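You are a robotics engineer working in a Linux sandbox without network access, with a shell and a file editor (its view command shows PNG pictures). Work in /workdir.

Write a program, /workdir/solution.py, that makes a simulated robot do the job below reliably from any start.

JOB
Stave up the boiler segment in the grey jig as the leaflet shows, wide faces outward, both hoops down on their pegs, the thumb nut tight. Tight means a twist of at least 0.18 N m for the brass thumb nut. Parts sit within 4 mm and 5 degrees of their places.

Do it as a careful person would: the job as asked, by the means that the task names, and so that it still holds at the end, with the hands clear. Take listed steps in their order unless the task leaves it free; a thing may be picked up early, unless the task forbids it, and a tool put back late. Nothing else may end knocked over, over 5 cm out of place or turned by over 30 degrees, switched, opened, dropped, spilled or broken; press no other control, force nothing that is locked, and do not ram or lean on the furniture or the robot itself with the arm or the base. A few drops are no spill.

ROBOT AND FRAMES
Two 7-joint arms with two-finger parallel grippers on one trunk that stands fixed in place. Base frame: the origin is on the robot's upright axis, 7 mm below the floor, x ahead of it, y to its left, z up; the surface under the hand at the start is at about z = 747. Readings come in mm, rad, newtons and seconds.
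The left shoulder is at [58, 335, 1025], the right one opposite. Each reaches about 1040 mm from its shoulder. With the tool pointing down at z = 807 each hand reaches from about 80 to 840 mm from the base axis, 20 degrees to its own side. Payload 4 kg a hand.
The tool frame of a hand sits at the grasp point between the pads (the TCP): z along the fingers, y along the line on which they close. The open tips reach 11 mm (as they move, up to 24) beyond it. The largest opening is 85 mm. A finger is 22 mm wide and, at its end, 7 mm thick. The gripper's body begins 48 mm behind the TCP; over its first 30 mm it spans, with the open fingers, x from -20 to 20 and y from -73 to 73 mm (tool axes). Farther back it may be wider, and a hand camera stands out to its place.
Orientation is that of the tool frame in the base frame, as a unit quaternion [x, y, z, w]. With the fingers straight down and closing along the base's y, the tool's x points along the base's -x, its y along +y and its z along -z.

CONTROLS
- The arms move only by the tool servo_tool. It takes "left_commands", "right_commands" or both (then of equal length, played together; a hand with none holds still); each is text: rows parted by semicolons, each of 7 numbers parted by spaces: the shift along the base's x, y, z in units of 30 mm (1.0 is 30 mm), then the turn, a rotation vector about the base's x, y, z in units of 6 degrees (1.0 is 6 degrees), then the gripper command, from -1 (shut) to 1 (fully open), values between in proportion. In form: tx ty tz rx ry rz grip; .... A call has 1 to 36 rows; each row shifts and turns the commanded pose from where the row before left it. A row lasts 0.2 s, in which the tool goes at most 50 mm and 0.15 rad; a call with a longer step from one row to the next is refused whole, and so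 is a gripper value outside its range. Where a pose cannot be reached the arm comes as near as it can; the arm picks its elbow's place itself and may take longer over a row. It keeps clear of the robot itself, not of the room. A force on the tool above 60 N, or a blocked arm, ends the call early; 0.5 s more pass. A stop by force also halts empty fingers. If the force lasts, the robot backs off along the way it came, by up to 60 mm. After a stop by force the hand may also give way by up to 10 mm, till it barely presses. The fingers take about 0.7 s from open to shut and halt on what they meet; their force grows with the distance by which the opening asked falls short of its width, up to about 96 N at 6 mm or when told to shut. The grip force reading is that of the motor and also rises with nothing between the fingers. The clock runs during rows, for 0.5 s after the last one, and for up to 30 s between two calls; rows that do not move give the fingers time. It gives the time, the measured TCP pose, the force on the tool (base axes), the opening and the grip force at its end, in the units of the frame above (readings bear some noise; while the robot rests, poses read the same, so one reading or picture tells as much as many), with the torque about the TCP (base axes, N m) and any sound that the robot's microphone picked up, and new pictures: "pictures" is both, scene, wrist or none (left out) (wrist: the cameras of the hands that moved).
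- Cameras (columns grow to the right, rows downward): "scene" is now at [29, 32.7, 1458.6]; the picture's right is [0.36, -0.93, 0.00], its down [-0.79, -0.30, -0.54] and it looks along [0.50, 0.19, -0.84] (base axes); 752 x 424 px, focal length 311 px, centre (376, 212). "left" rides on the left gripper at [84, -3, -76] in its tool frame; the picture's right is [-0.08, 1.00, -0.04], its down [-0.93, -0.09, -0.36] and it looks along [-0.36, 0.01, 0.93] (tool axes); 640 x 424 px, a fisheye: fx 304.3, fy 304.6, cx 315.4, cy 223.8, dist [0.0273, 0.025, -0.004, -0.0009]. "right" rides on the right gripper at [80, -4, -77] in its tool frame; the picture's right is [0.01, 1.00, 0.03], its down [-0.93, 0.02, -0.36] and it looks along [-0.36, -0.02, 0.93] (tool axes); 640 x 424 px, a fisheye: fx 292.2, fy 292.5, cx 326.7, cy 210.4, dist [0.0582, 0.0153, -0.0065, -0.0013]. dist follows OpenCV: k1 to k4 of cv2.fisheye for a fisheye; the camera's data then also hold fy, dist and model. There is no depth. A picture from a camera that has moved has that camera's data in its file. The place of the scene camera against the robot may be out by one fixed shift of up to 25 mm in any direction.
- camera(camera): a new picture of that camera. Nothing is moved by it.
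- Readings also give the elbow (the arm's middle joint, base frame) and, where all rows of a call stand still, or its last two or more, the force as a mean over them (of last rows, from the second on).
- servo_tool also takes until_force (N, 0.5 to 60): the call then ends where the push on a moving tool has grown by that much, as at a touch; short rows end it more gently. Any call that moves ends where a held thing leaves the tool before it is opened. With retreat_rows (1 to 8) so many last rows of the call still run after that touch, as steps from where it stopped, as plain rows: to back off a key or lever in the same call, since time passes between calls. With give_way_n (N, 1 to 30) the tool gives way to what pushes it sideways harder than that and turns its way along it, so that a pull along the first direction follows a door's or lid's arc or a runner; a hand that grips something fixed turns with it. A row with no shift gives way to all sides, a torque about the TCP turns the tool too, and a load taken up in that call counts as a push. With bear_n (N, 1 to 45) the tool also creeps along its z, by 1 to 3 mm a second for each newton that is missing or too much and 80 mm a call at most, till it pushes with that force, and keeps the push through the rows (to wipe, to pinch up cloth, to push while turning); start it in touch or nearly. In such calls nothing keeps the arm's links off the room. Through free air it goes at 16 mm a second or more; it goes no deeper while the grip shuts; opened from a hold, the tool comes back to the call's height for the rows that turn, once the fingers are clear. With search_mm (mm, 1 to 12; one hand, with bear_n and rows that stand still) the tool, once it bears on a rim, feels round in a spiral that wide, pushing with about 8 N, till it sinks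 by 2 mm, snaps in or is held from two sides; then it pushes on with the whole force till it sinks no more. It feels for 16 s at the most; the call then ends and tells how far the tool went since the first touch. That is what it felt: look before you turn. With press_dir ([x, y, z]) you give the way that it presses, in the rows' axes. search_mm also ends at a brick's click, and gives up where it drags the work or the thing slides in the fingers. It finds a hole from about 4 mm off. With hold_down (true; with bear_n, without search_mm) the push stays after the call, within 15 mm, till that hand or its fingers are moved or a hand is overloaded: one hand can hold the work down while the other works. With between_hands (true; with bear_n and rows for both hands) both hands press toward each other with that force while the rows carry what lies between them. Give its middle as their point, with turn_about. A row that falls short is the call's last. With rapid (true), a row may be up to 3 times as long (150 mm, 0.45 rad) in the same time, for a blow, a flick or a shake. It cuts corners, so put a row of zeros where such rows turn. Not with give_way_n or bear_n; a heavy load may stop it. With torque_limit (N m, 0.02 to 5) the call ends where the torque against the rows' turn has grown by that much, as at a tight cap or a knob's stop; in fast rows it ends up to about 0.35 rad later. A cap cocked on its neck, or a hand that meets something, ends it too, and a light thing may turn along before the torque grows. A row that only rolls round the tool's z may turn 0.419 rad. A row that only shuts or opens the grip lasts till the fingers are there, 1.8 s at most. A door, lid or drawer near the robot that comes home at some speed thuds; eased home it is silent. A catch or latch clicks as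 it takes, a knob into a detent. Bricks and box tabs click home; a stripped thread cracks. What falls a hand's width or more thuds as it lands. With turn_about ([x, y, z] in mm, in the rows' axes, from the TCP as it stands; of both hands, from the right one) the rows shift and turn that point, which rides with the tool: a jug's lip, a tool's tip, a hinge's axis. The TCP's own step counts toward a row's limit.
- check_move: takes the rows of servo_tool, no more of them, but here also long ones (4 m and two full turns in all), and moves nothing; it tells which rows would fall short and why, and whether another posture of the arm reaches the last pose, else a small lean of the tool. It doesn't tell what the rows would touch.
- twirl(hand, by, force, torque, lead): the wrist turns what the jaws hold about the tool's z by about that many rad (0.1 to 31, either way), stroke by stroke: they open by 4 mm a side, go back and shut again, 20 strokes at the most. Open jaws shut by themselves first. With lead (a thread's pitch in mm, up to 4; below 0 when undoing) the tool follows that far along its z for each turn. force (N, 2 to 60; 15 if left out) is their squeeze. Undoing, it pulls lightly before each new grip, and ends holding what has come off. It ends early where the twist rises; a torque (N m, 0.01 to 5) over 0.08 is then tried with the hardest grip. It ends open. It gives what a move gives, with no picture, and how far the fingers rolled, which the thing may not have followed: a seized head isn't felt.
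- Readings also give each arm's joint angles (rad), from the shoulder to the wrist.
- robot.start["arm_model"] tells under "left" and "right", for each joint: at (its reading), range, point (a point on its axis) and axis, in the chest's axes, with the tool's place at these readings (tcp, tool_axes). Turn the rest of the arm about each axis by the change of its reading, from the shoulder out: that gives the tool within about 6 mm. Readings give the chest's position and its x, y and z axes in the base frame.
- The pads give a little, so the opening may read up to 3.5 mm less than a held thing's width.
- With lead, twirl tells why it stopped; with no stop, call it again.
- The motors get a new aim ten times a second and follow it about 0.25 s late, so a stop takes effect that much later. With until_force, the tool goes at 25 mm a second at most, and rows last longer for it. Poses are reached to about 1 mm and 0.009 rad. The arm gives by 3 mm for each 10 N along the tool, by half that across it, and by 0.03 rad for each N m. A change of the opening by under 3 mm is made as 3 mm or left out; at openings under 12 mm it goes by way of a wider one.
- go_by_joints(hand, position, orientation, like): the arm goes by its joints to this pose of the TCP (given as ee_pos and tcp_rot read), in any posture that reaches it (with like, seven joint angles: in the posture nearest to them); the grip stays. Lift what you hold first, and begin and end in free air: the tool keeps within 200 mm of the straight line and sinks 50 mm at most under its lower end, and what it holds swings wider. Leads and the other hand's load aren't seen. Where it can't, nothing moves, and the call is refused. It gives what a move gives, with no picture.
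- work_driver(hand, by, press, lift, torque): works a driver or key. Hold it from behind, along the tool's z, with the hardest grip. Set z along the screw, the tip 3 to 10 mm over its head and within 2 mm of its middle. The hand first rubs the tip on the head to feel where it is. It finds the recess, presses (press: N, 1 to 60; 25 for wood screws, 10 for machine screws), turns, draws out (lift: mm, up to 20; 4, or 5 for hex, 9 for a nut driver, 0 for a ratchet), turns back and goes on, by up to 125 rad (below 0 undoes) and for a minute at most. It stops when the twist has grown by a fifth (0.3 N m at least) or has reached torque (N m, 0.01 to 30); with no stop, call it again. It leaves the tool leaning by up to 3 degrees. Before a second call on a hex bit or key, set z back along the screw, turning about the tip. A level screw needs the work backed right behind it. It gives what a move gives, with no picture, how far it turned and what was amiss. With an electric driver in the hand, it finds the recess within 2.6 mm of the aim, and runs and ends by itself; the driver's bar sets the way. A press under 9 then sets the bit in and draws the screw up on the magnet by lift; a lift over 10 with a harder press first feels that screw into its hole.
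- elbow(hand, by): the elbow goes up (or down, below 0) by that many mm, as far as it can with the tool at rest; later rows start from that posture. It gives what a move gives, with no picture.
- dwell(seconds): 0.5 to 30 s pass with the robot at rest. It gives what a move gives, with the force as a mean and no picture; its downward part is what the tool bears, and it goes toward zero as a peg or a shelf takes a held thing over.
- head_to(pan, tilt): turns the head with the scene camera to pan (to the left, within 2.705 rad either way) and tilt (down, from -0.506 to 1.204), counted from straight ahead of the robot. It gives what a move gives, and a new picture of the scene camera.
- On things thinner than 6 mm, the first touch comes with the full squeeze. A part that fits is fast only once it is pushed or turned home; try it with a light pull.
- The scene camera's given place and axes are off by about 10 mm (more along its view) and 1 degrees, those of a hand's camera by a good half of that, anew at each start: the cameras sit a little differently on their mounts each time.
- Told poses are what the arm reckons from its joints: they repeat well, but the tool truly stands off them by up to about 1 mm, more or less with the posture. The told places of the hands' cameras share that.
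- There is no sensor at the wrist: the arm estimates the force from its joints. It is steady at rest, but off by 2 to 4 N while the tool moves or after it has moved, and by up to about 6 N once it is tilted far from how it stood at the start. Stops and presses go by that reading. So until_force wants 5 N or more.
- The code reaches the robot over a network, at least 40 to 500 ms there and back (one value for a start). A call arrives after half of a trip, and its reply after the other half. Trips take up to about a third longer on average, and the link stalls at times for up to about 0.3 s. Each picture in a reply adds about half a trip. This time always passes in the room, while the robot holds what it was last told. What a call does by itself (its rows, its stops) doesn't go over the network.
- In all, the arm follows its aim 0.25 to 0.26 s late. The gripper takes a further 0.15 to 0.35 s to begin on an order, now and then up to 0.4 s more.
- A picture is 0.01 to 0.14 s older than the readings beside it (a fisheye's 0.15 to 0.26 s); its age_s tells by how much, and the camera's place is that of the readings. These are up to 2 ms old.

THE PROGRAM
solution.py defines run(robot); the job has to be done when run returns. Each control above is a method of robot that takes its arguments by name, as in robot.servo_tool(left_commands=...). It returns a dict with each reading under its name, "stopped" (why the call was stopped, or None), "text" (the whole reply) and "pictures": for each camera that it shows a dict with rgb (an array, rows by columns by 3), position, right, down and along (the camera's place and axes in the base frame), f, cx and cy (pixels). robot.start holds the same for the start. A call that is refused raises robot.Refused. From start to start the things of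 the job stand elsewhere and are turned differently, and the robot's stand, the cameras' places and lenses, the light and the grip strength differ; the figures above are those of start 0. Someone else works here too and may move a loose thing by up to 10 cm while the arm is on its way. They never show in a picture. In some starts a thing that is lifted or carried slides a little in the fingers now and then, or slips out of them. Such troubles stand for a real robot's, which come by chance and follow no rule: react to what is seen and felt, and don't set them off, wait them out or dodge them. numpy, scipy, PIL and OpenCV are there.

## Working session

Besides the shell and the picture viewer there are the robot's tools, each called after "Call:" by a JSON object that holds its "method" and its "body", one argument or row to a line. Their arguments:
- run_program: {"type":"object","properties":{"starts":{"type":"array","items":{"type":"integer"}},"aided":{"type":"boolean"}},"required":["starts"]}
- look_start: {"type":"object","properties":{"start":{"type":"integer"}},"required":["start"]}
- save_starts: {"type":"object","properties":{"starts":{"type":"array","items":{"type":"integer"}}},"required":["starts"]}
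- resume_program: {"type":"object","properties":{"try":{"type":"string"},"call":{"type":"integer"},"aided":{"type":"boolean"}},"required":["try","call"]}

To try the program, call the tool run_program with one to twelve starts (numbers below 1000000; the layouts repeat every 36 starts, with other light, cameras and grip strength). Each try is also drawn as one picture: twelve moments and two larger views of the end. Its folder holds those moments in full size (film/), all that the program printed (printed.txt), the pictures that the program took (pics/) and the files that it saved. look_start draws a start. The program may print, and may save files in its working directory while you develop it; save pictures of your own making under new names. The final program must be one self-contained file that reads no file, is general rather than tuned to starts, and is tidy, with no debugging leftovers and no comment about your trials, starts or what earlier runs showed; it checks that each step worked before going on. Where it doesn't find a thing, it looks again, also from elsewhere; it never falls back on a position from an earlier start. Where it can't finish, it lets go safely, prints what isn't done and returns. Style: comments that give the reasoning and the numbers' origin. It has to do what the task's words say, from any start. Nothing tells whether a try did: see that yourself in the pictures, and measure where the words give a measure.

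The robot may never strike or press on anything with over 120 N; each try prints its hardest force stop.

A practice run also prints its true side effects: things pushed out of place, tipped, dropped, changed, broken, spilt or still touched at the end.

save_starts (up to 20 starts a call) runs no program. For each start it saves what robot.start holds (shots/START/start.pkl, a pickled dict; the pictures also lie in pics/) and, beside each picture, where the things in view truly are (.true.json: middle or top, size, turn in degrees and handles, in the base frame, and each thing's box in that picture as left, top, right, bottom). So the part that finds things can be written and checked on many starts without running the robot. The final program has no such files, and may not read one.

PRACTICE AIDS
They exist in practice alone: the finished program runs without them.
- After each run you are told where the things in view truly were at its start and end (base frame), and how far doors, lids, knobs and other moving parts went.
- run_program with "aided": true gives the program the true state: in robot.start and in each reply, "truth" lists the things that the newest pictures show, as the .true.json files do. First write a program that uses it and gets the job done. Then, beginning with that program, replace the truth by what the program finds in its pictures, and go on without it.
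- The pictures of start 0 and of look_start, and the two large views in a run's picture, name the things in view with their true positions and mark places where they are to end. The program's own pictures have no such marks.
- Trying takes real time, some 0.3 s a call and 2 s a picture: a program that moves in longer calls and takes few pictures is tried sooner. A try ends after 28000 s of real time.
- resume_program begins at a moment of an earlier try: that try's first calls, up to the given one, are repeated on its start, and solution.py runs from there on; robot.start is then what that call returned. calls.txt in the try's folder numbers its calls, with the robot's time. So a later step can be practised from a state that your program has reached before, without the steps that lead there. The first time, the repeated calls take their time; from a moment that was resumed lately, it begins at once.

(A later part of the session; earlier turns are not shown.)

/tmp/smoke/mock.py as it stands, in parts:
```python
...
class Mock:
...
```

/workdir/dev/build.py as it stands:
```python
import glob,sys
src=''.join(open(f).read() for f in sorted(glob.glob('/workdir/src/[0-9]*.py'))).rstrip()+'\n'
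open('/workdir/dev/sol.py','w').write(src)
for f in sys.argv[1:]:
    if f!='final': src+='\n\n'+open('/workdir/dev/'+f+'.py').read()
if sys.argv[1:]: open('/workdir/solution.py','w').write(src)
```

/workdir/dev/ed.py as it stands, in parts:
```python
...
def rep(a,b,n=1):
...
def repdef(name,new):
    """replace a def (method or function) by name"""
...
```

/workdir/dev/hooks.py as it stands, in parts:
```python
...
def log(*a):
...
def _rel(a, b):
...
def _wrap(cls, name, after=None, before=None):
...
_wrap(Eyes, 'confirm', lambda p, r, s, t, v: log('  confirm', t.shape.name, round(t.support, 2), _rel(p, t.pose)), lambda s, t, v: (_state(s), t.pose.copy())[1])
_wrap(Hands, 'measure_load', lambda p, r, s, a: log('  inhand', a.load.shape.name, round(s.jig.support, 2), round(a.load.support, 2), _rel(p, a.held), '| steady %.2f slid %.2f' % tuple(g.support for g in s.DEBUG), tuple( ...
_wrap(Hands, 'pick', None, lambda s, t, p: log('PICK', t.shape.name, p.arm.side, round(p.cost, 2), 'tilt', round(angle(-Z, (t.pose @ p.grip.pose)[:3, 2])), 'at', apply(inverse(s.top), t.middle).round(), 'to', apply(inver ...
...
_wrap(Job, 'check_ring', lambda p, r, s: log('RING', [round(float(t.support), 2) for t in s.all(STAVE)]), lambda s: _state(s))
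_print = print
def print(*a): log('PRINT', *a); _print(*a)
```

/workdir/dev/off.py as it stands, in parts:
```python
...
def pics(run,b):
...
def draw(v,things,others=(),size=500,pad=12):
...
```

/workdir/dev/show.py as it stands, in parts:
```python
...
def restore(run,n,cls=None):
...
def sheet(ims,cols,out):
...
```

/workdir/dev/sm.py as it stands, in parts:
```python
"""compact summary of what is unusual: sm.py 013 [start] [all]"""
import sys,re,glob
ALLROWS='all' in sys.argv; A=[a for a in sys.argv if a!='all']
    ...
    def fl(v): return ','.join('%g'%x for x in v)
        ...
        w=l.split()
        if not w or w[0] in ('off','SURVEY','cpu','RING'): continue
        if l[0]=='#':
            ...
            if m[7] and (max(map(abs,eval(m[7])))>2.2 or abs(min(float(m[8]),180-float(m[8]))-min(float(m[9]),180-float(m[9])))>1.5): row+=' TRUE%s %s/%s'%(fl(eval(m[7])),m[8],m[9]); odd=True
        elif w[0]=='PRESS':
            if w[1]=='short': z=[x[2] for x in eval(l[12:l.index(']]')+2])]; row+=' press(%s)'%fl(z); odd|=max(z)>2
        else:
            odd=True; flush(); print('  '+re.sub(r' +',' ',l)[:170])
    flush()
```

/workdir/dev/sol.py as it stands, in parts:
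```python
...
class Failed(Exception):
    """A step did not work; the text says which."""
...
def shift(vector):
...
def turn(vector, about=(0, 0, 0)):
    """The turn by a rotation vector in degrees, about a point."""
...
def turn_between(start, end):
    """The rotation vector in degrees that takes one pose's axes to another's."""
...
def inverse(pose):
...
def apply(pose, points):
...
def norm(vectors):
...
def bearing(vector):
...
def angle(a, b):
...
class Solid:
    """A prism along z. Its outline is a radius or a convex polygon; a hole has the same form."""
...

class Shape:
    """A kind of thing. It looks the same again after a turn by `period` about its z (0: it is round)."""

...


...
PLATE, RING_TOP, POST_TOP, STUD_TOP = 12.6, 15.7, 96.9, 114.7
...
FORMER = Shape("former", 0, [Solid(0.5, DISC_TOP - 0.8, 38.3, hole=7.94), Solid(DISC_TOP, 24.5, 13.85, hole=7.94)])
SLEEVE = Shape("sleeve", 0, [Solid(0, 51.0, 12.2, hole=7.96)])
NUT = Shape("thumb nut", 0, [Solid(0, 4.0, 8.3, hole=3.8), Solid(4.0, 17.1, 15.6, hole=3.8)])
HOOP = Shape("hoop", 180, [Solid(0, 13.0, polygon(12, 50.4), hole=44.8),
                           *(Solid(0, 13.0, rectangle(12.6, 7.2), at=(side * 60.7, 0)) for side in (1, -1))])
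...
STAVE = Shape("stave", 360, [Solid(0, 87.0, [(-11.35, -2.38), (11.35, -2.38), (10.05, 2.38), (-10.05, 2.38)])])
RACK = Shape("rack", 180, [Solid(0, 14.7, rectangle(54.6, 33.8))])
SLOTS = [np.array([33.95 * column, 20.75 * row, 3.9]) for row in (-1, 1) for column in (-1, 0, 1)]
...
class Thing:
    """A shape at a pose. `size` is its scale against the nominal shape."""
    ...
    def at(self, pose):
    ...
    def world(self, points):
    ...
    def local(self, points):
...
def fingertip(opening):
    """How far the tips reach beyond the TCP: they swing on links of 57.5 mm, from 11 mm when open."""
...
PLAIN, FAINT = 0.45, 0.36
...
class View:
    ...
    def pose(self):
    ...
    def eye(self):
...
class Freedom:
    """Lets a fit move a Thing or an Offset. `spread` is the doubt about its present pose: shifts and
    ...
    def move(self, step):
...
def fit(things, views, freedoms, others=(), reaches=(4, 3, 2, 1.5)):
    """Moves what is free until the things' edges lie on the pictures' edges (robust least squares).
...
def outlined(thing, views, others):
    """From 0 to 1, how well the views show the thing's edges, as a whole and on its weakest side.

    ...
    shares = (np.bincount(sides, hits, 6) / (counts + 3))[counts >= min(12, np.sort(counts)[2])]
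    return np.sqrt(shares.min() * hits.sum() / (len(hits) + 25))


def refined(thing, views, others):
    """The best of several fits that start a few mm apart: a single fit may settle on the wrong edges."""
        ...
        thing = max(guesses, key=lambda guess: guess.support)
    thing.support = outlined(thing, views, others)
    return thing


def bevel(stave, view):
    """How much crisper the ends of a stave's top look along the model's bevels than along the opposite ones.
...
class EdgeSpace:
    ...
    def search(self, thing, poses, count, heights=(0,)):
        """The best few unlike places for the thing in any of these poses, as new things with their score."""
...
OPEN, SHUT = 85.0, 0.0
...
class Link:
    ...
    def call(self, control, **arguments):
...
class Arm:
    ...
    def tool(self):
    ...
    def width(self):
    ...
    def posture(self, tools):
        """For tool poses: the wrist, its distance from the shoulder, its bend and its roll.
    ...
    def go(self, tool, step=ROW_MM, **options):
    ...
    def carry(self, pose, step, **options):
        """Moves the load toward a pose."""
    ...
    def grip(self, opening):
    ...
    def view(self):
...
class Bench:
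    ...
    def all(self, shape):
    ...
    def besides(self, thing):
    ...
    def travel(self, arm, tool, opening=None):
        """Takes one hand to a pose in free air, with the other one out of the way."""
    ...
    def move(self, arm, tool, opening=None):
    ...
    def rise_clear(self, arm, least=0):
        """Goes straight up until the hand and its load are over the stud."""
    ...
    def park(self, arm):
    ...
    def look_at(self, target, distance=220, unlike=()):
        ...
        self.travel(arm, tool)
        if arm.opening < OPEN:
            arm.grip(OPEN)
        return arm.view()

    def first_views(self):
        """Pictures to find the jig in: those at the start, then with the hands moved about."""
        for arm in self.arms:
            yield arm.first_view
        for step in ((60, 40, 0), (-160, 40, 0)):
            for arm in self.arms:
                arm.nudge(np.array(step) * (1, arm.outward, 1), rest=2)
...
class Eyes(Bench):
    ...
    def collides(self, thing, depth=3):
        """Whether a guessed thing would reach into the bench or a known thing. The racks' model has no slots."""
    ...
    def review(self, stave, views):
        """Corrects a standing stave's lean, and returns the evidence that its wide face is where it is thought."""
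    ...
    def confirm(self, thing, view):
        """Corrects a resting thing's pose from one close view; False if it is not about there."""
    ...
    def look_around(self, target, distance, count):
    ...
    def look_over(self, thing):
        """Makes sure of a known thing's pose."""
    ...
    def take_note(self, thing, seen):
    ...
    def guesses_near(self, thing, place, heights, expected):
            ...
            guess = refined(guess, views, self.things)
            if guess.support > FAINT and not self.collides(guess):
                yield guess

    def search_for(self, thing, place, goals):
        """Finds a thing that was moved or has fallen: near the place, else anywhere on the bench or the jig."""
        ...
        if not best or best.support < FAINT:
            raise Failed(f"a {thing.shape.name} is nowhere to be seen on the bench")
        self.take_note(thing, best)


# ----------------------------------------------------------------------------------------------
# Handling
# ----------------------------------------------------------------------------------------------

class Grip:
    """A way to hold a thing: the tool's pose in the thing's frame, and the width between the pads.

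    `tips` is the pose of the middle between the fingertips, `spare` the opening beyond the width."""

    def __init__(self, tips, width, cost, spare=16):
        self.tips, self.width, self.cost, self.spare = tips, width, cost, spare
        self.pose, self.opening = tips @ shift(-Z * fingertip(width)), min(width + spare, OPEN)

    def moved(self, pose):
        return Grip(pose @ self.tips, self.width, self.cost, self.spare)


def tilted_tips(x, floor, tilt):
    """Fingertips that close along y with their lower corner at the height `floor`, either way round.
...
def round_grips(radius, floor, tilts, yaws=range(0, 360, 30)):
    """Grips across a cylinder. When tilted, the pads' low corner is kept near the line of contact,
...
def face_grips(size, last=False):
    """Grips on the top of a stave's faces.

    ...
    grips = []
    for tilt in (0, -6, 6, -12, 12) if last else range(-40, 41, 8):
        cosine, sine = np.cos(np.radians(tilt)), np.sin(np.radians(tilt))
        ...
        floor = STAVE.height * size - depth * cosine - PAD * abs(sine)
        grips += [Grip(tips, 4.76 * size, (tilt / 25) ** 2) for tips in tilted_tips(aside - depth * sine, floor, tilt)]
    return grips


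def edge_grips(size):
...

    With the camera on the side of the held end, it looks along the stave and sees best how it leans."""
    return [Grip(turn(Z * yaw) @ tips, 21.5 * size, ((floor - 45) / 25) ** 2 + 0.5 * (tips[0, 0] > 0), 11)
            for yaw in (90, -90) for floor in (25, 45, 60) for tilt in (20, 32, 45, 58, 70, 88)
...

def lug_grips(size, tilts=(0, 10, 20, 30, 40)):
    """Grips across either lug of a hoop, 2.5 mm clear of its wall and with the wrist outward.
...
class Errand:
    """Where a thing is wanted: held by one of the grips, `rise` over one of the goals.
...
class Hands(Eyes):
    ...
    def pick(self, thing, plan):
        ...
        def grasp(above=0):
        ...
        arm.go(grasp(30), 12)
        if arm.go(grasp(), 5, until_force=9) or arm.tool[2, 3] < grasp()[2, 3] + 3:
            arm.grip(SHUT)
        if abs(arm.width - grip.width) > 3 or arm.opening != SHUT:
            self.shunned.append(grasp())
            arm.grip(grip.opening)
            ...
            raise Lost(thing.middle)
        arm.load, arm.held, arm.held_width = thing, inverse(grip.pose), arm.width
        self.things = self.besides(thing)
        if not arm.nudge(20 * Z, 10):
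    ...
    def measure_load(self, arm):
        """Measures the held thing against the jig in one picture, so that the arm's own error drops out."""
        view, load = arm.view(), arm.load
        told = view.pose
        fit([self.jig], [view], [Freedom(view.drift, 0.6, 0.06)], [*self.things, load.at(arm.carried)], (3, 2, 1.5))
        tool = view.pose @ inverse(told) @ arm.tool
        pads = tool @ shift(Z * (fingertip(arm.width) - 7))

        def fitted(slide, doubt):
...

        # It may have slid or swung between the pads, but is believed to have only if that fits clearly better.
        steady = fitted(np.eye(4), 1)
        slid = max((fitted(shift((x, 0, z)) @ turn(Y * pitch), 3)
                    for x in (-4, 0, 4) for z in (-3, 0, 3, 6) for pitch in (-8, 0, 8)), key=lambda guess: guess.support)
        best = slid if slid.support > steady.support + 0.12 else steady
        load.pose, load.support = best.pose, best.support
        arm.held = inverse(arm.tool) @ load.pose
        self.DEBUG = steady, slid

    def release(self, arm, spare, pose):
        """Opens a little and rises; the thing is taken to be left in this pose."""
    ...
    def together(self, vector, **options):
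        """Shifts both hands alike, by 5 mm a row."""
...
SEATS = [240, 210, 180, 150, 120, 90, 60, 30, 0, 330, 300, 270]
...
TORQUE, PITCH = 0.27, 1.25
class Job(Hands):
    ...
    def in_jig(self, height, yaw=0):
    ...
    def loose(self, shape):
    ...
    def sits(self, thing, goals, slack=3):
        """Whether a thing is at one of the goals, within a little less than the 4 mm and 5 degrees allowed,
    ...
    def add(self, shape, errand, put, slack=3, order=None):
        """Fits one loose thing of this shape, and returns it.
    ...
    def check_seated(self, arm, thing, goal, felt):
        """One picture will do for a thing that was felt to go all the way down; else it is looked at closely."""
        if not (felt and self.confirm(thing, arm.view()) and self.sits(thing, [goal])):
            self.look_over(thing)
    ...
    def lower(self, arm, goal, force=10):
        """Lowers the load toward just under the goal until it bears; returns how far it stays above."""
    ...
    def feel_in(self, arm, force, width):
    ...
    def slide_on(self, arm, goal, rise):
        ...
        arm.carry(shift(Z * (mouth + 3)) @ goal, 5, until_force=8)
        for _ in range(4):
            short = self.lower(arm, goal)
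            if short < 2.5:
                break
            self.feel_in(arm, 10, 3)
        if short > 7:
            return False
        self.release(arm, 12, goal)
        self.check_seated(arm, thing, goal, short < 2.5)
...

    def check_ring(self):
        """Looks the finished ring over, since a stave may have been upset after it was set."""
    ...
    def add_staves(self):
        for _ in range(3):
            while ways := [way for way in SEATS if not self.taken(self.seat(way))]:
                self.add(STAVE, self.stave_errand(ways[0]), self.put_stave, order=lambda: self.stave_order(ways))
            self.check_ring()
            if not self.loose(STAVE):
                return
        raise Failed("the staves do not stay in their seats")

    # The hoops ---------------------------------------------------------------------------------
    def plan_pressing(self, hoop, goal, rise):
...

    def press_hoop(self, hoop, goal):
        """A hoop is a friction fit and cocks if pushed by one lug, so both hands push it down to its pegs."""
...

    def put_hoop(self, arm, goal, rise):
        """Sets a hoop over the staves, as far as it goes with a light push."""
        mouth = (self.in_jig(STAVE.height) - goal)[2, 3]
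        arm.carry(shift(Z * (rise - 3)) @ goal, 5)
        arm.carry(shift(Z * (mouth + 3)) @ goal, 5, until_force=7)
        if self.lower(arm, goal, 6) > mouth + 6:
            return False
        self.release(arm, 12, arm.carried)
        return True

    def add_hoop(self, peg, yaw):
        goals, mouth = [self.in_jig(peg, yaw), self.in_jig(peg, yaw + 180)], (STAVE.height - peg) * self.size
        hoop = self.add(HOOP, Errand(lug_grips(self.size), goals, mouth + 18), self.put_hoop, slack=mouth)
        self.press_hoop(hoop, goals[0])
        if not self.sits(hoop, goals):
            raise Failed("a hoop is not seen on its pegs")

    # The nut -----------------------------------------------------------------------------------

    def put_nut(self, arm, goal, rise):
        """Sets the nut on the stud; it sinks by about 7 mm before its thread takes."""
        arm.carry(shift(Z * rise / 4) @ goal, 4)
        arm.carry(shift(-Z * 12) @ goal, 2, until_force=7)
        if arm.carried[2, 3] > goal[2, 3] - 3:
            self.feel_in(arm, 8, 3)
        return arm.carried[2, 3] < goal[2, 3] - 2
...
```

```bash
cd /workdir/dev && cat ed.py && cat > /tmp/t.py <<'E'
from ed import *
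rep('''    return np.sqrt(shares.min() * hits.sum() / (len(hits) + 25))
''','''    score = np.sqrt(shares.min() * hits.sum() / (len(hits) + 25))
    if thing.shape is STAVE and thing.stands:
        # Between neighbours of the same wood, only the long edges of a stave's top stand out.
        along, _, up = thing.local(points).T
        top = hits[(up > STAVE.height - 1) & (np.abs(along) < 9)]
        score = max(score, top.sum() / (len(top) + 3) - 0.25)
    return score
''')
rep('''    `tips` is the pose of the middle between the fingertips, `spare` the opening beyond the width."""

    def __init__(self, tips, width, cost, spare=16):
        self.tips, self.width, self.cost, self.spare = tips, width, cost, spare
        self.pose, self.opening = tips @ shift(-Z * fingertip(width)), min(width + spare, OPEN)

    def moved(self, pose):
        return Grip(pose @ self.tips, self.width, self.cost, self.spare)
''','''    `tips` is the pose of the middle between the fingertips. A `shallow` grip has only a few mm to hold
    on to: the pads go down until they bear, and squeeze with a third of their force so as not to ride up."""

    def __init__(self, tips, width, cost, shallow=False):
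        self.tips, self.width, self.cost, self.shallow = tips, width, cost, shallow
        self.pose = tips @ shift(-Z * fingertip(width))
        self.opening, self.closing = (width + 10, width - 5) if shallow else (min(width + 16, OPEN), SHUT)

    def moved(self, pose):
        return Grip(pose @ self.tips, self.width, self.cost, self.shallow)
''')
rep("21.5 * size, ((floor - 45) / 25) ** 2 + 0.5 * (tips[0, 0] > 0), 11)","22.5 * size, ((floor - 45) / 25) ** 2 + 0.5 * (tips[0, 0] > 0), True)")
rep('''        if arm.go(grasp(), 5, until_force=9) or arm.tool[2, 3] < grasp()[2, 3] + 3:
            arm.grip(SHUT)
        if abs(arm.width - grip.width) > 3 or arm.opening != SHUT:
''','''        if arm.go(grasp(6 * grip.shallow), 5, until_force=9) and grip.shallow:
            arm.go(grasp(-6), 1.5, until_force=7)
        if arm.tool[2, 3] < grasp()[2, 3] + 3:
            arm.grip(grip.closing)
        if abs(arm.width - grip.width) > 3 or arm.opening != grip.closing:
''')
rep('''        arm.load, arm.held, arm.held_width = thing, inverse(grip.pose), arm.width
''','''        miss = apply(inverse(grasp()), arm.tool[:3, 3]) * (1, 0, 1)
        arm.load, arm.held, arm.held_width = thing, inverse(grip.pose @ shift(miss)), arm.width
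''')
rep('''        # It may have slid or swung between the pads, but is believed to have only if that fits clearly better.
        steady = fitted(np.eye(4), 1)
        slid = max((fitted(shift((x, 0, z)) @ turn(Y * pitch), 3)
                    for x in (-4, 0, 4) for z in (-3, 0, 3, 6) for pitch in (-8, 0, 8)), key=lambda guess: guess.support)
        best = slid if slid.support > steady.support + 0.12 else steady
        load.pose, load.support = best.pose, best.support
        arm.held = inverse(arm.tool) @ load.pose
        self.DEBUG = steady, slid
''','''        # A stave between the pads is seen edge on, which tells next to nothing about a slide.
        edge_on = load.shape is STAVE and arm.width < 10
        best = fitted(np.eye(4), 0.2 if edge_on else 1)
        if not edge_on:
            slides = [fitted(shift((x, 0, z)) @ turn(Y * pitch), 2.5)
                      for x, z, pitch in itertools.product((-3.5, 0, 3.5), repeat=3)]
            # It is believed to have slid or swung only if that fits clearly better.
            best = max([best] + [guess for guess in slides if guess.support > max(best.support + 0.13, FAINT)],
                       key=lambda guess: guess.support)
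        load.pose, load.support = best.pose, best.support
        arm.held = inverse(arm.tool) @ load.pose
''')
rep('''            if guess.support > FAINT and not self.collides(guess):
''','''            # The leaflet, from 215 mm behind the jig, shows pictures of the parts.
            if guess.support > FAINT and not self.collides(guess) and apply(inverse(self.top), guess.middle)[1] < 215:
''')
rep('''            short = self.lower(arm, goal)
            if short < 2.5:
                break
            self.feel_in(arm, 10, 3)
        if short > 7:
            return False
''','''            # Nothing catches in the last 7 mm, so a thing that seems to has slid in the fingers.
            if (short := self.lower(arm, goal)) < 7:
                break
            self.feel_in(arm, 10, 4)
        else:
            return False
''')
repdef('check_ring','''    def straighten(self, stave, seat):
        """Pinches the top of a leaning stave into line; its bevels wedge the neighbours into their places."""
        plan = self.plan(stave, Errand(face_grips(self.size, True), [seat], 25), seat)
        if arm := plan.arm:
            self.travel(arm, shift(25 * Z) @ seat @ plan.grip.pose, plan.grip.opening)
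            if arm.go(seat @ plan.grip.pose, 5, until_force=9):
                arm.grip(SHUT)
                arm.grip(plan.grip.opening)
            self.rise_clear(arm)

    def check_ring(self):
        """Looks the closed ring over, since a stave may have been upset after it was set. True if all is well."""
        views, well = self.look_around(self.jig.world(Z * STAVE.height), 190, 3), True
        for stave in self.all(STAVE):
            seat = min(map(self.seat, SEATS), key=lambda seat: norm(seat[:3, 3] - stave.origin))
            stave.pose = seat
            self.review(stave, views)
            try:
                if outlined(stave, views, self.things) < PLAIN:
                    self.look_over(stave)
            except Lost as loss:
                self.search_for(stave, loss.place, [seat])
            if not self.sits(stave, [seat]):
                self.fitted.remove(stave)
                well = False
            elif abs(apply(inverse(seat), stave.world(Z * STAVE.height))[1]) > 2:
                # The mouth of a hoop gathers in no more than that.
                self.straighten(stave, seat)
                well = False
        return well
''')
rep('''            self.check_ring()
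            if not self.loose(STAVE):
                return
        raise Failed("the staves do not stay in their seats")
''','''            if self.check_ring():
                return
        if self.loose(STAVE):
            raise Failed("the staves do not stay in their seats")
''')
rep('''        for _ in range(3):
            while ways''','''        for _ in range(4):
            while ways''')
rep("for tilt in (0, -6, 6, -12, 12) if last else","for tilt in range(-24, 25, 6) if last else")
rep('''        grips += [Grip(tips, 4.76 * size, (tilt / 25) ** 2) for tips in tilted_tips(aside - depth * sine, floor, tilt)]
''','''        grips += [Grip(tips, 4.76 * size, (tilt / (14 if last else 25)) ** 2)
                  for tips in tilted_tips(aside - depth * sine, floor, tilt)]
''')
repdef('press_hoop','''    def press_hoop(self, hoop, goal, force):
        """A hoop is a friction fit and cocks if pushed by one lug, so both hands push it down to its pegs.

        Returns whether it was felt to go all the way."""
        rise = self.in_jig(STAVE.height + 8)[2, 3] - goal[2, 3]
        tools = dict(zip(self.arms, self.plan_pressing(hoop, goal, rise)))
        for arm in sorted(self.arms, key=lambda arm: arm is not self.active):
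            self.move(arm, shift(rise * Z) @ tools[arm], SHUT)
        # The arms give by 0.3 mm for each newton.
        self.together(-Z * (rise + 0.3 * force), until_force=force)
        short = max((arm.tool - tools[arm])[2, 3] for arm in self.arms)
        self.together(Z * (rise - short))
        felt = short < 3.2
        hoop.pose = goal if felt else shift(Z * short) @ goal
        seen = felt and any(self.confirm(hoop, arm.view()) for arm in self.arms)
        for arm in self.arms:
            self.park(arm)
        if not seen:
            self.locate(hoop, goal)
        return felt
''')
repdef('put_hoop','''    def put_hoop(self, arm, goal, rise):
        """Sets a hoop over the staves, as far as it goes with a light push."""
        mouth = (self.in_jig(STAVE.height) - goal)[2, 3]
        arm.carry(shift(Z * (rise - 3)) @ goal, 5)
        arm.carry(shift(Z * (mouth + 3)) @ goal, 5, until_force=7)
        if self.lower(arm, goal, 6) > mouth - 6:
            # It is either snug at the mouth, or has slid in the fingers and rides on the staves' tops.
            self.measure_load(arm)
            miss = (arm.carried - goal)[:3, 3]
            if norm(miss[:2]) > 2 or miss[2] > mouth + 5:
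                return False
        self.release(arm, 12, arm.carried)
        return True
''')
repdef('add_hoop','''    def add_hoop(self, peg, yaw):
        goals, mouth = [self.in_jig(peg, yaw), self.in_jig(peg, yaw + 180)], (STAVE.height - peg) * self.size
        errand = Errand(lug_grips(self.size), goals, mouth + 18)
        hoop = self.add(HOOP, errand, self.put_hoop, slack=mouth)
        for force in (22, 30, 38, 46):
            if self.press_hoop(hoop, goals[0], force) and self.sits(hoop, goals):
                return
            # More force helps only a hoop that is square on the staves; a cocked one is put on anew.
            if not self.sits(hoop, goals, mouth):
                self.add(HOOP, errand, self.put_hoop, slack=mouth, order=lambda: [hoop])
        if not self.sits(hoop, goals):
            raise Failed("a hoop does not go down to its pegs")
''')
repdef('add_nut','''    def screw_down(self, nut, errand):
        """Turns the nut with the wrist's roll, whose axis has to be the stud's. True if it came tight."""
        arm, home = self.active, self.in_jig(2 * FORMER.height + SLEEVE.height)
        if arm.load and (norm((arm.tool - home)[:2, 3]) > 2 or angle(arm.tool[:3, 2], -Z) > 2):
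            self.release(arm, 12, arm.carried)
        if not arm.load:
            nut.pose = shift(Z * (nut.pose - home)[2, 3]) @ home
            plan = self.plan(nut, errand)
            if not (arm := plan.arm):
                raise Failed("no hand can take the nut on the stud")
            self.travel(arm, shift(30 * Z) @ nut.pose @ plan.grip.pose, plan.grip.opening)
            arm.go(nut.pose @ plan.grip.pose, 5, until_force=9)
        arm.load, nut.pose, self.things = None, home, [*self.besides(nut), nut]
        for _ in range(6):
            reply = self.link.call("twirl", hand=arm.side, by=31, force=20, torque=TORQUE, lead=PITCH)
            if tight := "torque asked" in (reply["stopped"] or ""):
                break
        arm.aim, arm.opening = arm.tool, arm.width
        self.rise_clear(arm, 45)
        if not self.confirm(nut, arm.view()):
            self.locate(nut, home)
        return tight and self.sits(nut, [home])

    def add_nut(self):
        nut, goals = self.all(NUT)[0], [self.in_jig(STUD_TOP, yaw) for yaw in range(0, 360, 30)]
        errand = Errand(round_grips(NUT.solids[-1].radius * self.size, 4, (0,)), goals, 15)
        for _ in range(3):
            if not self.sits(nut, goals, -2):
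                self.add(NUT, errand, self.put_nut, slack=-2, order=lambda: [nut])
            if self.screw_down(nut, errand):
                return
        raise Failed("the nut did not screw down tight")
''')
rep('''            try:
                if outlined(stave, views, self.things) < PLAIN:
                    self.look_over(stave)
            except Lost as loss:
                self.search_for(stave, loss.place, [seat])
''','''            if outlined(stave, views, self.things) < PLAIN:
                self.locate(stave, seat)
''')
rep('''            raise Failed(f"a {thing.shape.name} is nowhere to be seen on the bench")
        self.take_note(thing, best)
''','''            raise Failed(f"a {thing.shape.name} is nowhere to be seen on the bench")
        self.take_note(thing, best)

    def locate(self, thing, goal):
        """Looks closely at a thing that should be at its goal, and searches for it if it is not about there."""
        try:
            self.look_over(thing)
        except Lost as loss:
            self.search_for(thing, loss.place, [goal])
''')
rep("self.feel_in(arm, 8, 3)","self.feel_in(arm, 8, 4)")
E
python3 - < /tmp/t.py && python3 build.py && cat > /tmp/t.py <<'E'
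from show import *
for k in (0,3,7,8,10):
    run=f'017_start{k}'; S=pickle.load(open(f'/workdir/runs/{run}/states.pkl','rb'))
    n=min(m for m in S if sum(t[3] for t in S[m]['things'])==14); b=restore(run,n); P=pics(run,b); V=[P[m]() for m in sorted(P) if m>n][:3]; R=[]
    for s in b.all(STAVE):
        s.pose=seat=min(map(b.seat,SEATS),key=lambda p:norm(p[:3,3]-s.origin)); b.review(s,V); R.append((outlined(s,V,b.things),apply(inverse(seat), s.world(Z * STAVE.height))[1]))
    print(k,*np.array(R).T.round(2))
run='017_start8'; n=0
for l in open(f'/workdir/runs/{run}/log.txt'):
    if l[0]=='#': n=int(l.split()[0][1:])
    if l.startswith('INSPECT') and 'true' in l:
        b=restore(run,n-2); P=pics(run,b); V=[P[m]() for m in sorted(P) if m<=n][-4:]; c=apply(b.top,np.array(re.search(r'\[(.*?)\]',l)[1].split(),float))
        seat=min(map(b.seat,SEATS),key=lambda p:norm(p[:3,3]-c)); g=refined(Thing(STAVE,seat,b.size),V,b.things); print(l[:26],round(g.support,2))
E
python3 - < /tmp/t.py
```

```text
import glob
def rep(a,b,n=1):
    hits=[f for f in sorted(glob.glob('/workdir/src/*.py')) if a in open(f).read()]
    tot=sum(open(f).read().count(a) for f in hits)
    assert tot==n,(tot,a[:80])
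    for f in hits:
        s=open(f).read(); open(f,'w').write(s.replace(a,b))
def repdef(name,new):
    """replace a def (method or function) by name"""
    import re
    hits=[(f,m) for f in sorted(glob.glob('/workdir/src/*.py')) for m in re.finditer(r'^( *)def '+name+r'\(',open(f).read(),re.M)]
    assert len(hits)==1,(name,len(hits))
    f,m=hits[0]; s=open(f).read(); ind=len(m.group(1)); L=s[m.start():].split('\n'); k=1
    while k<len(L) and (not L[k].strip() or len(L[k])-len(L[k].lstrip())>ind): k+=1
    if new.strip():
        while not L[k-1].strip(): k-=1
    open(f,'w').write(s[:m.start()]+(new.strip('\n')+'\n' if new.strip() else '')+'\n'.join(L[k:]))
0 [0.5  0.51 0.47 0.62 0.51 0.53 0.49 0.49 0.51 0.53 0.68 0.65] [ 0.46  0.06  0.38 -0.39 -0.02  0.26  0.12 -0.05 -0.18  0.03 -0.49 -0.43]
3 [0.4  0.48 0.51 0.39 0.33 0.38 0.43 0.46 0.43 0.39 0.31 0.45] [-0.26 -0.45  0.09 -0.26 -0.71 -0.67 -0.45 -0.86 -1.15 -0.47 -0.67 -1.01]
7 [0.36 0.32 0.4  0.46 0.57 0.36 0.34 0.33 0.32 0.48 0.57 0.44] [-0.14  0.1   0.43  0.34  0.16  0.53  0.49  0.17  0.25 -0.33 -0.37  0.33]
8 [0.19 0.26 0.41 0.5  0.51 0.33 0.26 0.31 0.34 0.46 0.6  0.44] [ 1.27  1.14  0.69  0.52  0.09 -0.26 -0.14 -0.09  0.07  0.28  0.53  0.15]
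10 [0.5  0.43 0.4  0.32 0.35 0.39 0.27 0.4  0.41 0.32 0.51 0.38] [ 0.13  0.13  0.22 -0.25  0.1   0.11  0.07 -0.27 -0.49  0.57  0.36 -1.01]
INSPECT stave 0.0 > 0.34 [ 0.5
INSPECT stave 0.42 > 0.45  0.54
INSPECT stave 0.0 > 0.26 [ 0.35
INSPECT stave 0.44 > 0.34  0.5
INSPECT stave 0.0 > 0.35 [ 0.35
```

```bash
cd /workdir/dev && cat > /tmp/t.py <<'E'
from ed import *
rep('''    score = np.sqrt(shares.min() * hits.sum() / (len(hits) + 25))
    if thing.shape is STAVE and thing.stands:
        # Between neighbours of the same wood, only the long edges of a stave's top stand out.
        along, _, up = thing.local(points).T
        top = hits[(up > STAVE.height - 1) & (np.abs(along) < 9)]
        score = max(score, top.sum() / (len(top) + 3) - 0.25)
    return score
''','''    return np.sqrt(shares.min() * hits.sum() / (len(hits) + 25))


def fitted_top(stave, views, others, leans=(0,)):
    """The top of a standing stave, fitted by itself. Its support is brought to the scale of `outlined`."""
    tops = [Thing(STAVE_TOP, stave.pose @ turn(X * lean), stave.size) for lean in leans]
    for top in tops:
        fit([top], views, [Freedom(top, (0.3, 0.3, 0.5), (1, 0.3, 2), top.pose)], others, (3, 2, 1.5))
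        top.support -= 0.28
    return max(tops, key=lambda top: top.support)
''')
rep('''    thing.support = outlined(thing, views, others)
    return thing
''','''    thing.support = outlined(thing, views, others)
    if thing.shape is STAVE and thing.stands:
        thing.support = max(thing.support, fitted_top(thing, views, others).support)
    return thing
''')
rep('''class Shape:
''','''class Ridge(Solid):
    """A slat of which only the two long edges of its top are looked for."""

    def edges(self, eye):
        return np.array([(part * x, y, self.top, *X) for x, y in self.corners[1:3]
                         for part in np.linspace(-0.8, 0.8, 8)])


class Shape:
''')
rep('''RACK = Shape("rack", 180, [Solid(0, 14.7''','''# Between neighbours of the same wood, nothing else of a stave stands out.
STAVE_TOP = Shape("stave", 360, [Ridge(STAVE.height - 0.1, STAVE.height, STAVE.solids[0].corners)])
RACK = Shape("rack", 180, [Solid(0, 14.7''')
rep('''            stave.pose = seat
            self.review(stave, views)
            if outlined(stave, views, self.things) < PLAIN:
                self.locate(stave, seat)
''','''            top = fitted_top(stave.at(seat), views, self.besides(stave), (-1.5, 0, 1.5, 3))
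            stave.pose, stave.support = top.pose, top.support
            if top.support < PLAIN:
                self.locate(stave, seat)
''')
E
python3 - < /tmp/t.py && python3 build.py && cat > /tmp/t.py <<'E'
from show import *
for k in (0,3,7,8,10):
    run=f'017_start{k}'; S=pickle.load(open(f'/workdir/runs/{run}/states.pkl','rb'))
    n=min(m for m in S if sum(t[3] for t in S[m]['things'])==14); b=restore(run,n); P=pics(run,b); V=[P[m]() for m in sorted(P) if m>n][:3]; R=[]
    for s in b.all(STAVE):
        seat=min(map(b.seat,SEATS),key=lambda p:norm(p[:3,3]-s.origin)); t=fitted_top(s.at(seat),V,b.besides(s),(-1.5,0,1.5,3)); s.pose=t.pose; R.append((t.support,apply(inverse(seat), s.world(Z * STAVE.height))[1],norm(turn_between(seat,s.pose))))
    R=np.array(R).T.round(2); print(k,R[0],R[1].round(1),R[2].max())
run='017_start8'; n=0
for l in open(f'/workdir/runs/{run}/log.txt'):
    if l[0]=='#': n=int(l.split()[0][1:])
    if l.startswith('INSPECT') and 'true' in l:
        b=restore(run,n-2); P=pics(run,b); V=[P[m]() for m in sorted(P) if m<=n][-4:]; c=apply(b.top,np.array(re.search(r'\[(.*?)\]',l)[1].split(),float))
        seat=min(map(b.seat,SEATS),key=lambda p:norm(p[:3,3]-c)); g=refined(Thing(STAVE,seat,b.size),V,b.things); print(l[:26],round(g.support,2))
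E
python3 - < /tmp/t.py
```

```text
0 [0.64 0.6  0.62 0.7  0.72 0.72 0.7  0.72 0.72 0.72 0.72 0.72] [ 0.5  0.1  0.4 -0.3  0.1  0.3  0.2  0.2  0.   0.1 -0.4 -0.4] 0.82
3 [0.55 0.72 0.66 0.72 0.66 0.72 0.72 0.72 0.7  0.68 0.53 0.45] [ 0.  -0.2  0.   0.1 -0.3 -0.4 -0.4 -0.5 -0.6 -0.2 -0.8 -1. ] 1.43
7 [0.68 0.7  0.72 0.72 0.72 0.6  0.6  0.62 0.68 0.72 0.72 0.72] [ 0.1  0.3  0.6  0.4  0.2  0.6  0.7  0.4  0.2 -0.3 -0.3  0.5] 0.86
8 [0.67 0.68 0.72 0.72 0.72 0.49 0.72 0.68 0.66 0.72 0.7  0.51] [ 1.2  1.1  0.9  0.5  0.1 -0.2 -0.1 -0.   0.   0.2  0.6  0.2] 2.49
10 [0.72 0.72 0.7  0.66 0.72 0.6  0.63 0.64 0.26 0.61 0.65 0.39] [ 0.2  0.1  0.2  0.3  0.4  0.3  0.6 -0.3  2.4 -4.3  0.5 -1. ] 2.73
INSPECT stave 0.0 > 0.34 [ 0.6
INSPECT stave 0.42 > 0.45  0.63
INSPECT stave 0.0 > 0.26 [ 0.34
INSPECT stave 0.44 > 0.34  0.37
INSPECT stave 0.0 > 0.35 [ 0.39
```

```bash
cd /workdir/dev && cat > /tmp/t.py <<'E'
from show import *
run='017_start8'; n=0; ims=[]
for l in open(f'/workdir/runs/{run}/log.txt'):
    if l[0]=='#': n=int(l.split()[0][1:])
    if l.startswith('INSPECT') and 'true' in l and ('0.26' in l or '> 0.35' in l):
        b=restore(run,n-2); P=pics(run,b); V=[P[m]() for m in sorted(P) if m<=n][-4:]; c=apply(b.top,np.array(re.search(r'\[(.*?)\]',l)[1].split(),float))
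        seat=min(map(b.seat,SEATS),key=lambda p:norm(p[:3,3]-c)); t=fitted_top(Thing(STAVE,seat,b.size),V,b.things,(-1.5,0,1.5,3)); print(l[:26],round(t.support,2),[v.mount is b.arms[0].mount for v in V])
        ims+=[draw(v,[t],b.things,250,25) for v in V]
sheet(ims,4,'/tmp/a.png')
E
python3 - < /tmp/t.py
```

```text
INSPECT stave 0.0 > 0.26 [ 0.38 [True, True, True, True]
INSPECT stave 0.0 > 0.35 [ 0.31 [True, True, True, False]
```

View /tmp/a.png

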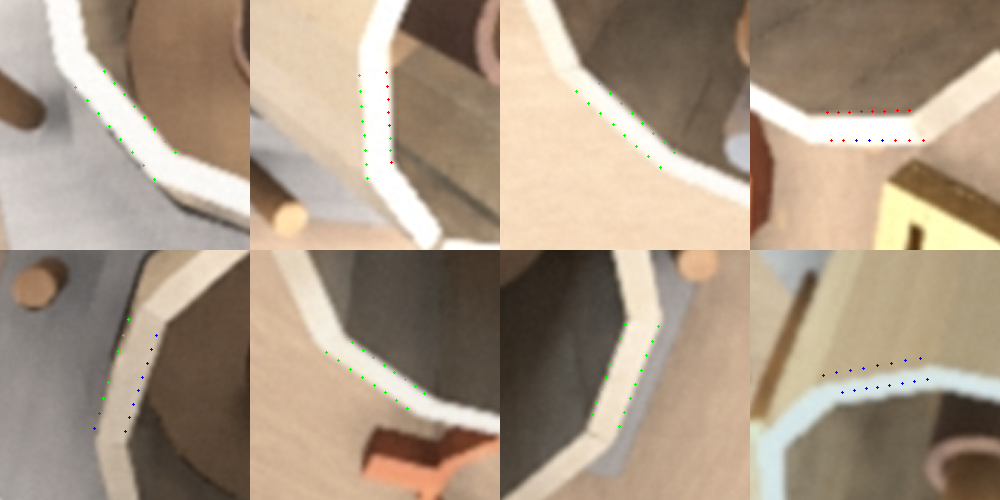

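```bash
cd /workdir/dev && cat > /tmp/t.py <<'E'
from show import *
for run in ('017_start8','017_start7','017_start10','017_start3','017_start4'):
  n=0;k=0
  for l in open(f'/workdir/runs/{run}/log.txt'):
    if l[0]=='#': n=int(l.split()[0][1:])
    if l.startswith('INSPECT') and 'true' in l and 'stave' in l and (k:=k+1)<6 and (run!='017_start4' or k<3):
        b=restore(run,n-2); P=pics(run,b); V=[P[m]() for m in sorted(P) if m<=n][-4:]; c=apply(b.top,np.array(re.search(r'\[(.*?)\]',l)[1].split(),float))
        S=pickle.load(open(f'/workdir/runs/{run}/states.pkl','rb')); T=[Thing(STAVE,t[1],b.size) for m in S if m>=n for t in S[m]['things'] if t[0]=='stave']+[Thing(STAVE,b.seat(w),b.size) for w in SEATS]
        t=min(T,key=lambda t:norm(t.middle-c)); a=refined(t,V,b.things).support; D=[]
        for v in V: fit([b.jig],[v],[Freedom(v.drift,0.6,0.06)],b.things,(4,3,2,1.5)); D.append((round(norm(v.drift.pose[:3,3]),1),round(b.jig.support,2)))
        print(run,'%.2f > %.2f'%(a,refined(t,V,b.things).support),np.array(D).ravel())
E
python3 - < /tmp/t.py
```

```text
017_start8 0.59 > 0.64 [0.4  0.76 0.5  0.79 0.6  0.76 0.2  0.59]
017_start8 0.63 > 0.69 [0.5  0.69 0.6  0.85 0.3  0.65 0.6  0.74]
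017_start8 0.34 > 0.67 [0.5  0.76 0.6  0.85 0.1  0.59 0.9  0.71]
017_start8 0.37 > 0.71 [0.3  0.69 0.2  0.7  0.4  0.67 0.7  0.85]
017_start8 0.39 > 0.59 [0.4  0.63 0.4  0.49 1.2  0.67 0.5  0.76]
017_start7 0.23 > 0.27 [0.3  0.73 0.4  0.66 0.6  0.83 0.5  0.68]
017_start7 0.61 > 0.69 [0.7  0.73 0.5  0.75 0.8  0.74 0.7  0.79]
017_start7 0.72 > 0.72 [0.5  0.91 0.9  0.98 0.2  0.72 0.5  0.88]
017_start7 0.69 > 0.70 [0.6  0.88 0.4  0.88 0.8  0.9  0.8  0.85]
017_start7 0.55 > 0.66 [0.5  0.73 1.   0.82 0.8  0.79 0.7  0.5 ]
017_start10 0.63 > 0.58 [0.9  0.75 0.8  0.86 0.7  0.8  0.   0.  ]
017_start10 0.67 > 0.67 [0.2  0.59 0.7  0.68 0.7  0.73 1.   0.6 ]
017_start10 0.62 > 0.65 [1.1  0.83 0.6  0.83 0.5  0.81 0.4  0.79]
017_start10 0.58 > 0.61 [0.7  0.63 0.9  0.54 0.7  0.77 0.6  0.77]
017_start4 0.58 > 0.62 [0.5  0.8  0.3  0.8  0.9  0.6  0.5  0.85]
017_start4 0.59 > 0.71 [0.5  0.8  1.   0.83 1.1  0.8  0.2  0.72]
```

```bash
cd /workdir/dev && cat > /tmp/t.py <<'E'
from ed import *
rep('''        if arm.opening < OPEN:
            arm.grip(OPEN)
        return arm.view()
''','''        if arm.opening < OPEN:
            arm.grip(OPEN)
        return self.aligned_view(arm)

    def aligned_view(self, arm):
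        """A picture whose pose is corrected by the jig, as far as it shows, for the arm's error in this posture."""
        view, loads = arm.view(), [arm.load.at(arm.carried)] if arm.load else []
        fit([self.jig], [view], [Freedom(view.drift, 0.6, 0.06)], self.things + loads)
        return view
''')
rep('''        view, load = arm.view(), arm.load
        told = view.pose
        fit([self.jig], [view], [Freedom(view.drift, 0.6, 0.06)], [*self.things, load.at(arm.carried)], (3, 2, 1.5))
        tool = view.pose @ inverse(told) @ arm.tool
''','''        view, load = self.aligned_view(arm), arm.load
        tool = view.pose @ inverse(view.told @ view.mount.pose) @ arm.tool
''')
rep("felt and self.confirm(thing, arm.view())","felt and self.confirm(thing, self.aligned_view(arm))")
rep("self.confirm(hoop, arm.view())","self.confirm(hoop, self.aligned_view(arm))")
rep("self.confirm(nut, arm.view())","self.confirm(nut, self.aligned_view(arm))")
s=open('hooks.py').read()
s=s.replace("'| steady %.2f slid %.2f' % tuple(g.support for g in s.DEBUG), tuple(_rel(*(g.pose for g in s.DEBUG))), ","'|', ")
s=s.replace("_print = print","_wrap(Job, 'straighten', None, lambda s, t, seat: log('STRAIGHTEN', round(bearing(apply(inverse(s.top), seat[:3, 3]))) % 360, apply(inverse(seat), t.world(Z * STAVE.height)).round(1)))\n_print = print")
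open('hooks.py','w').write(s)
s=open('sm.py').read()
a=s.index("            m=re.search(r'(\\S+) (\\S+) (\\[.*\\]) \\|"); b=s.index("        elif w[0]=='PRESS'")
s=s[:a]+'''            m=re.search(r'(\\S+) (\\S+) (\\[.*\\]) \\|(?: true (\\(.*\\)) tilt (\\S+)/(\\S+))?',l); v=eval(m[3]); row+=' h'+('' if 'stave' in row else m[2])+('(%s)'%fl(v) if max(map(abs,v))>1.7 else '')
            odd|=max(map(abs,v))>2.3
            if m[4] and (max(map(abs,np.array(eval(m[4]))-(0,0,1)))>2.2 or abs(min(float(m[5]),180-float(m[5]))-min(float(m[6]),180-float(m[6])))>1.5): row+=' TRUE%s %s/%s'%(fl(eval(m[4])),m[5],m[6]); odd=True
        elif w[0]=='INJ': row+=' *'+w[1]
'''+s[b:]
s=s.replace("import sys,re,glob","import sys,re,glob,numpy as np").replace("in ('off','SURVEY','cpu','RING')","in ('off','SURVEY','cpu','RING','FOUND')")
s=s.replace("re.sub(r' +',' ',l)[:170]","re.sub(r'(\\.\\d)\\d?(?=[ \\]]*[-\\d. ]*\\])',r'\\1',re.sub(r' +',' ',l).replace('INSPECT','I').replace('[ ','['))[:170]")
open('sm.py','w').write(s)
open('slide.py','w').write('''
_rng = np.random.default_rng()
def _slide(p, r, s, a):
    if getattr(a.load, 'slid', 0) or _rng.random() > (0.5 if a.load.shape is STAVE else 1): return
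    a.load.slid = 1; pads = shift(Z * (fingertip(a.width) - 7)); kind = _rng.choice(list('xxpprz')); sign = _rng.choice([-1, 1])
    M = {'x': shift(X * 4 * sign), 'z': shift(Z * 4 * sign), 'p': turn(Y * 4 * sign), 'r': shift((3 * sign, 0, _rng.choice([-3, 3])))}[kind]
    old = a.held; a.held = pads @ M @ inverse(pads) @ a.held
    log('INJ', kind + ','.join('%.0f' % x for x in _rel(a.held, old)[:3]))
_wrap(Hands, 'measure_load', _slide)
''')
E
python3 - < /tmp/t.py && python3 build.py hooks slide && cd /tmp/smoke && cp /workdir/solution.py sol.py && python3 -m pyflakes sol.py 2>&1 | head; timeout 100 python3 -c "
from mock import *
run(Mock(0))
"; tail -2 log.txt | cut -c1-200
```

```text
python3.13: No module named pyflakes
#169 0.0 l servo look_at/travel [268.92 -81.36 914.29] F [0.0, 0.0, 0.0] w 85.0 0.0 j [-0.4, 0.5, -1.1, 1.4, 0.4, 1.5, 2.5]
#170 0.0 l camer aligned_view/view [268.92 -81.36 914.29] F [0.0, 0.0, 0.0] w 85.0 0.0 j [-0.4, 0.5, -1.1, 1.4, 0.4, 1.5, 2.5]
```

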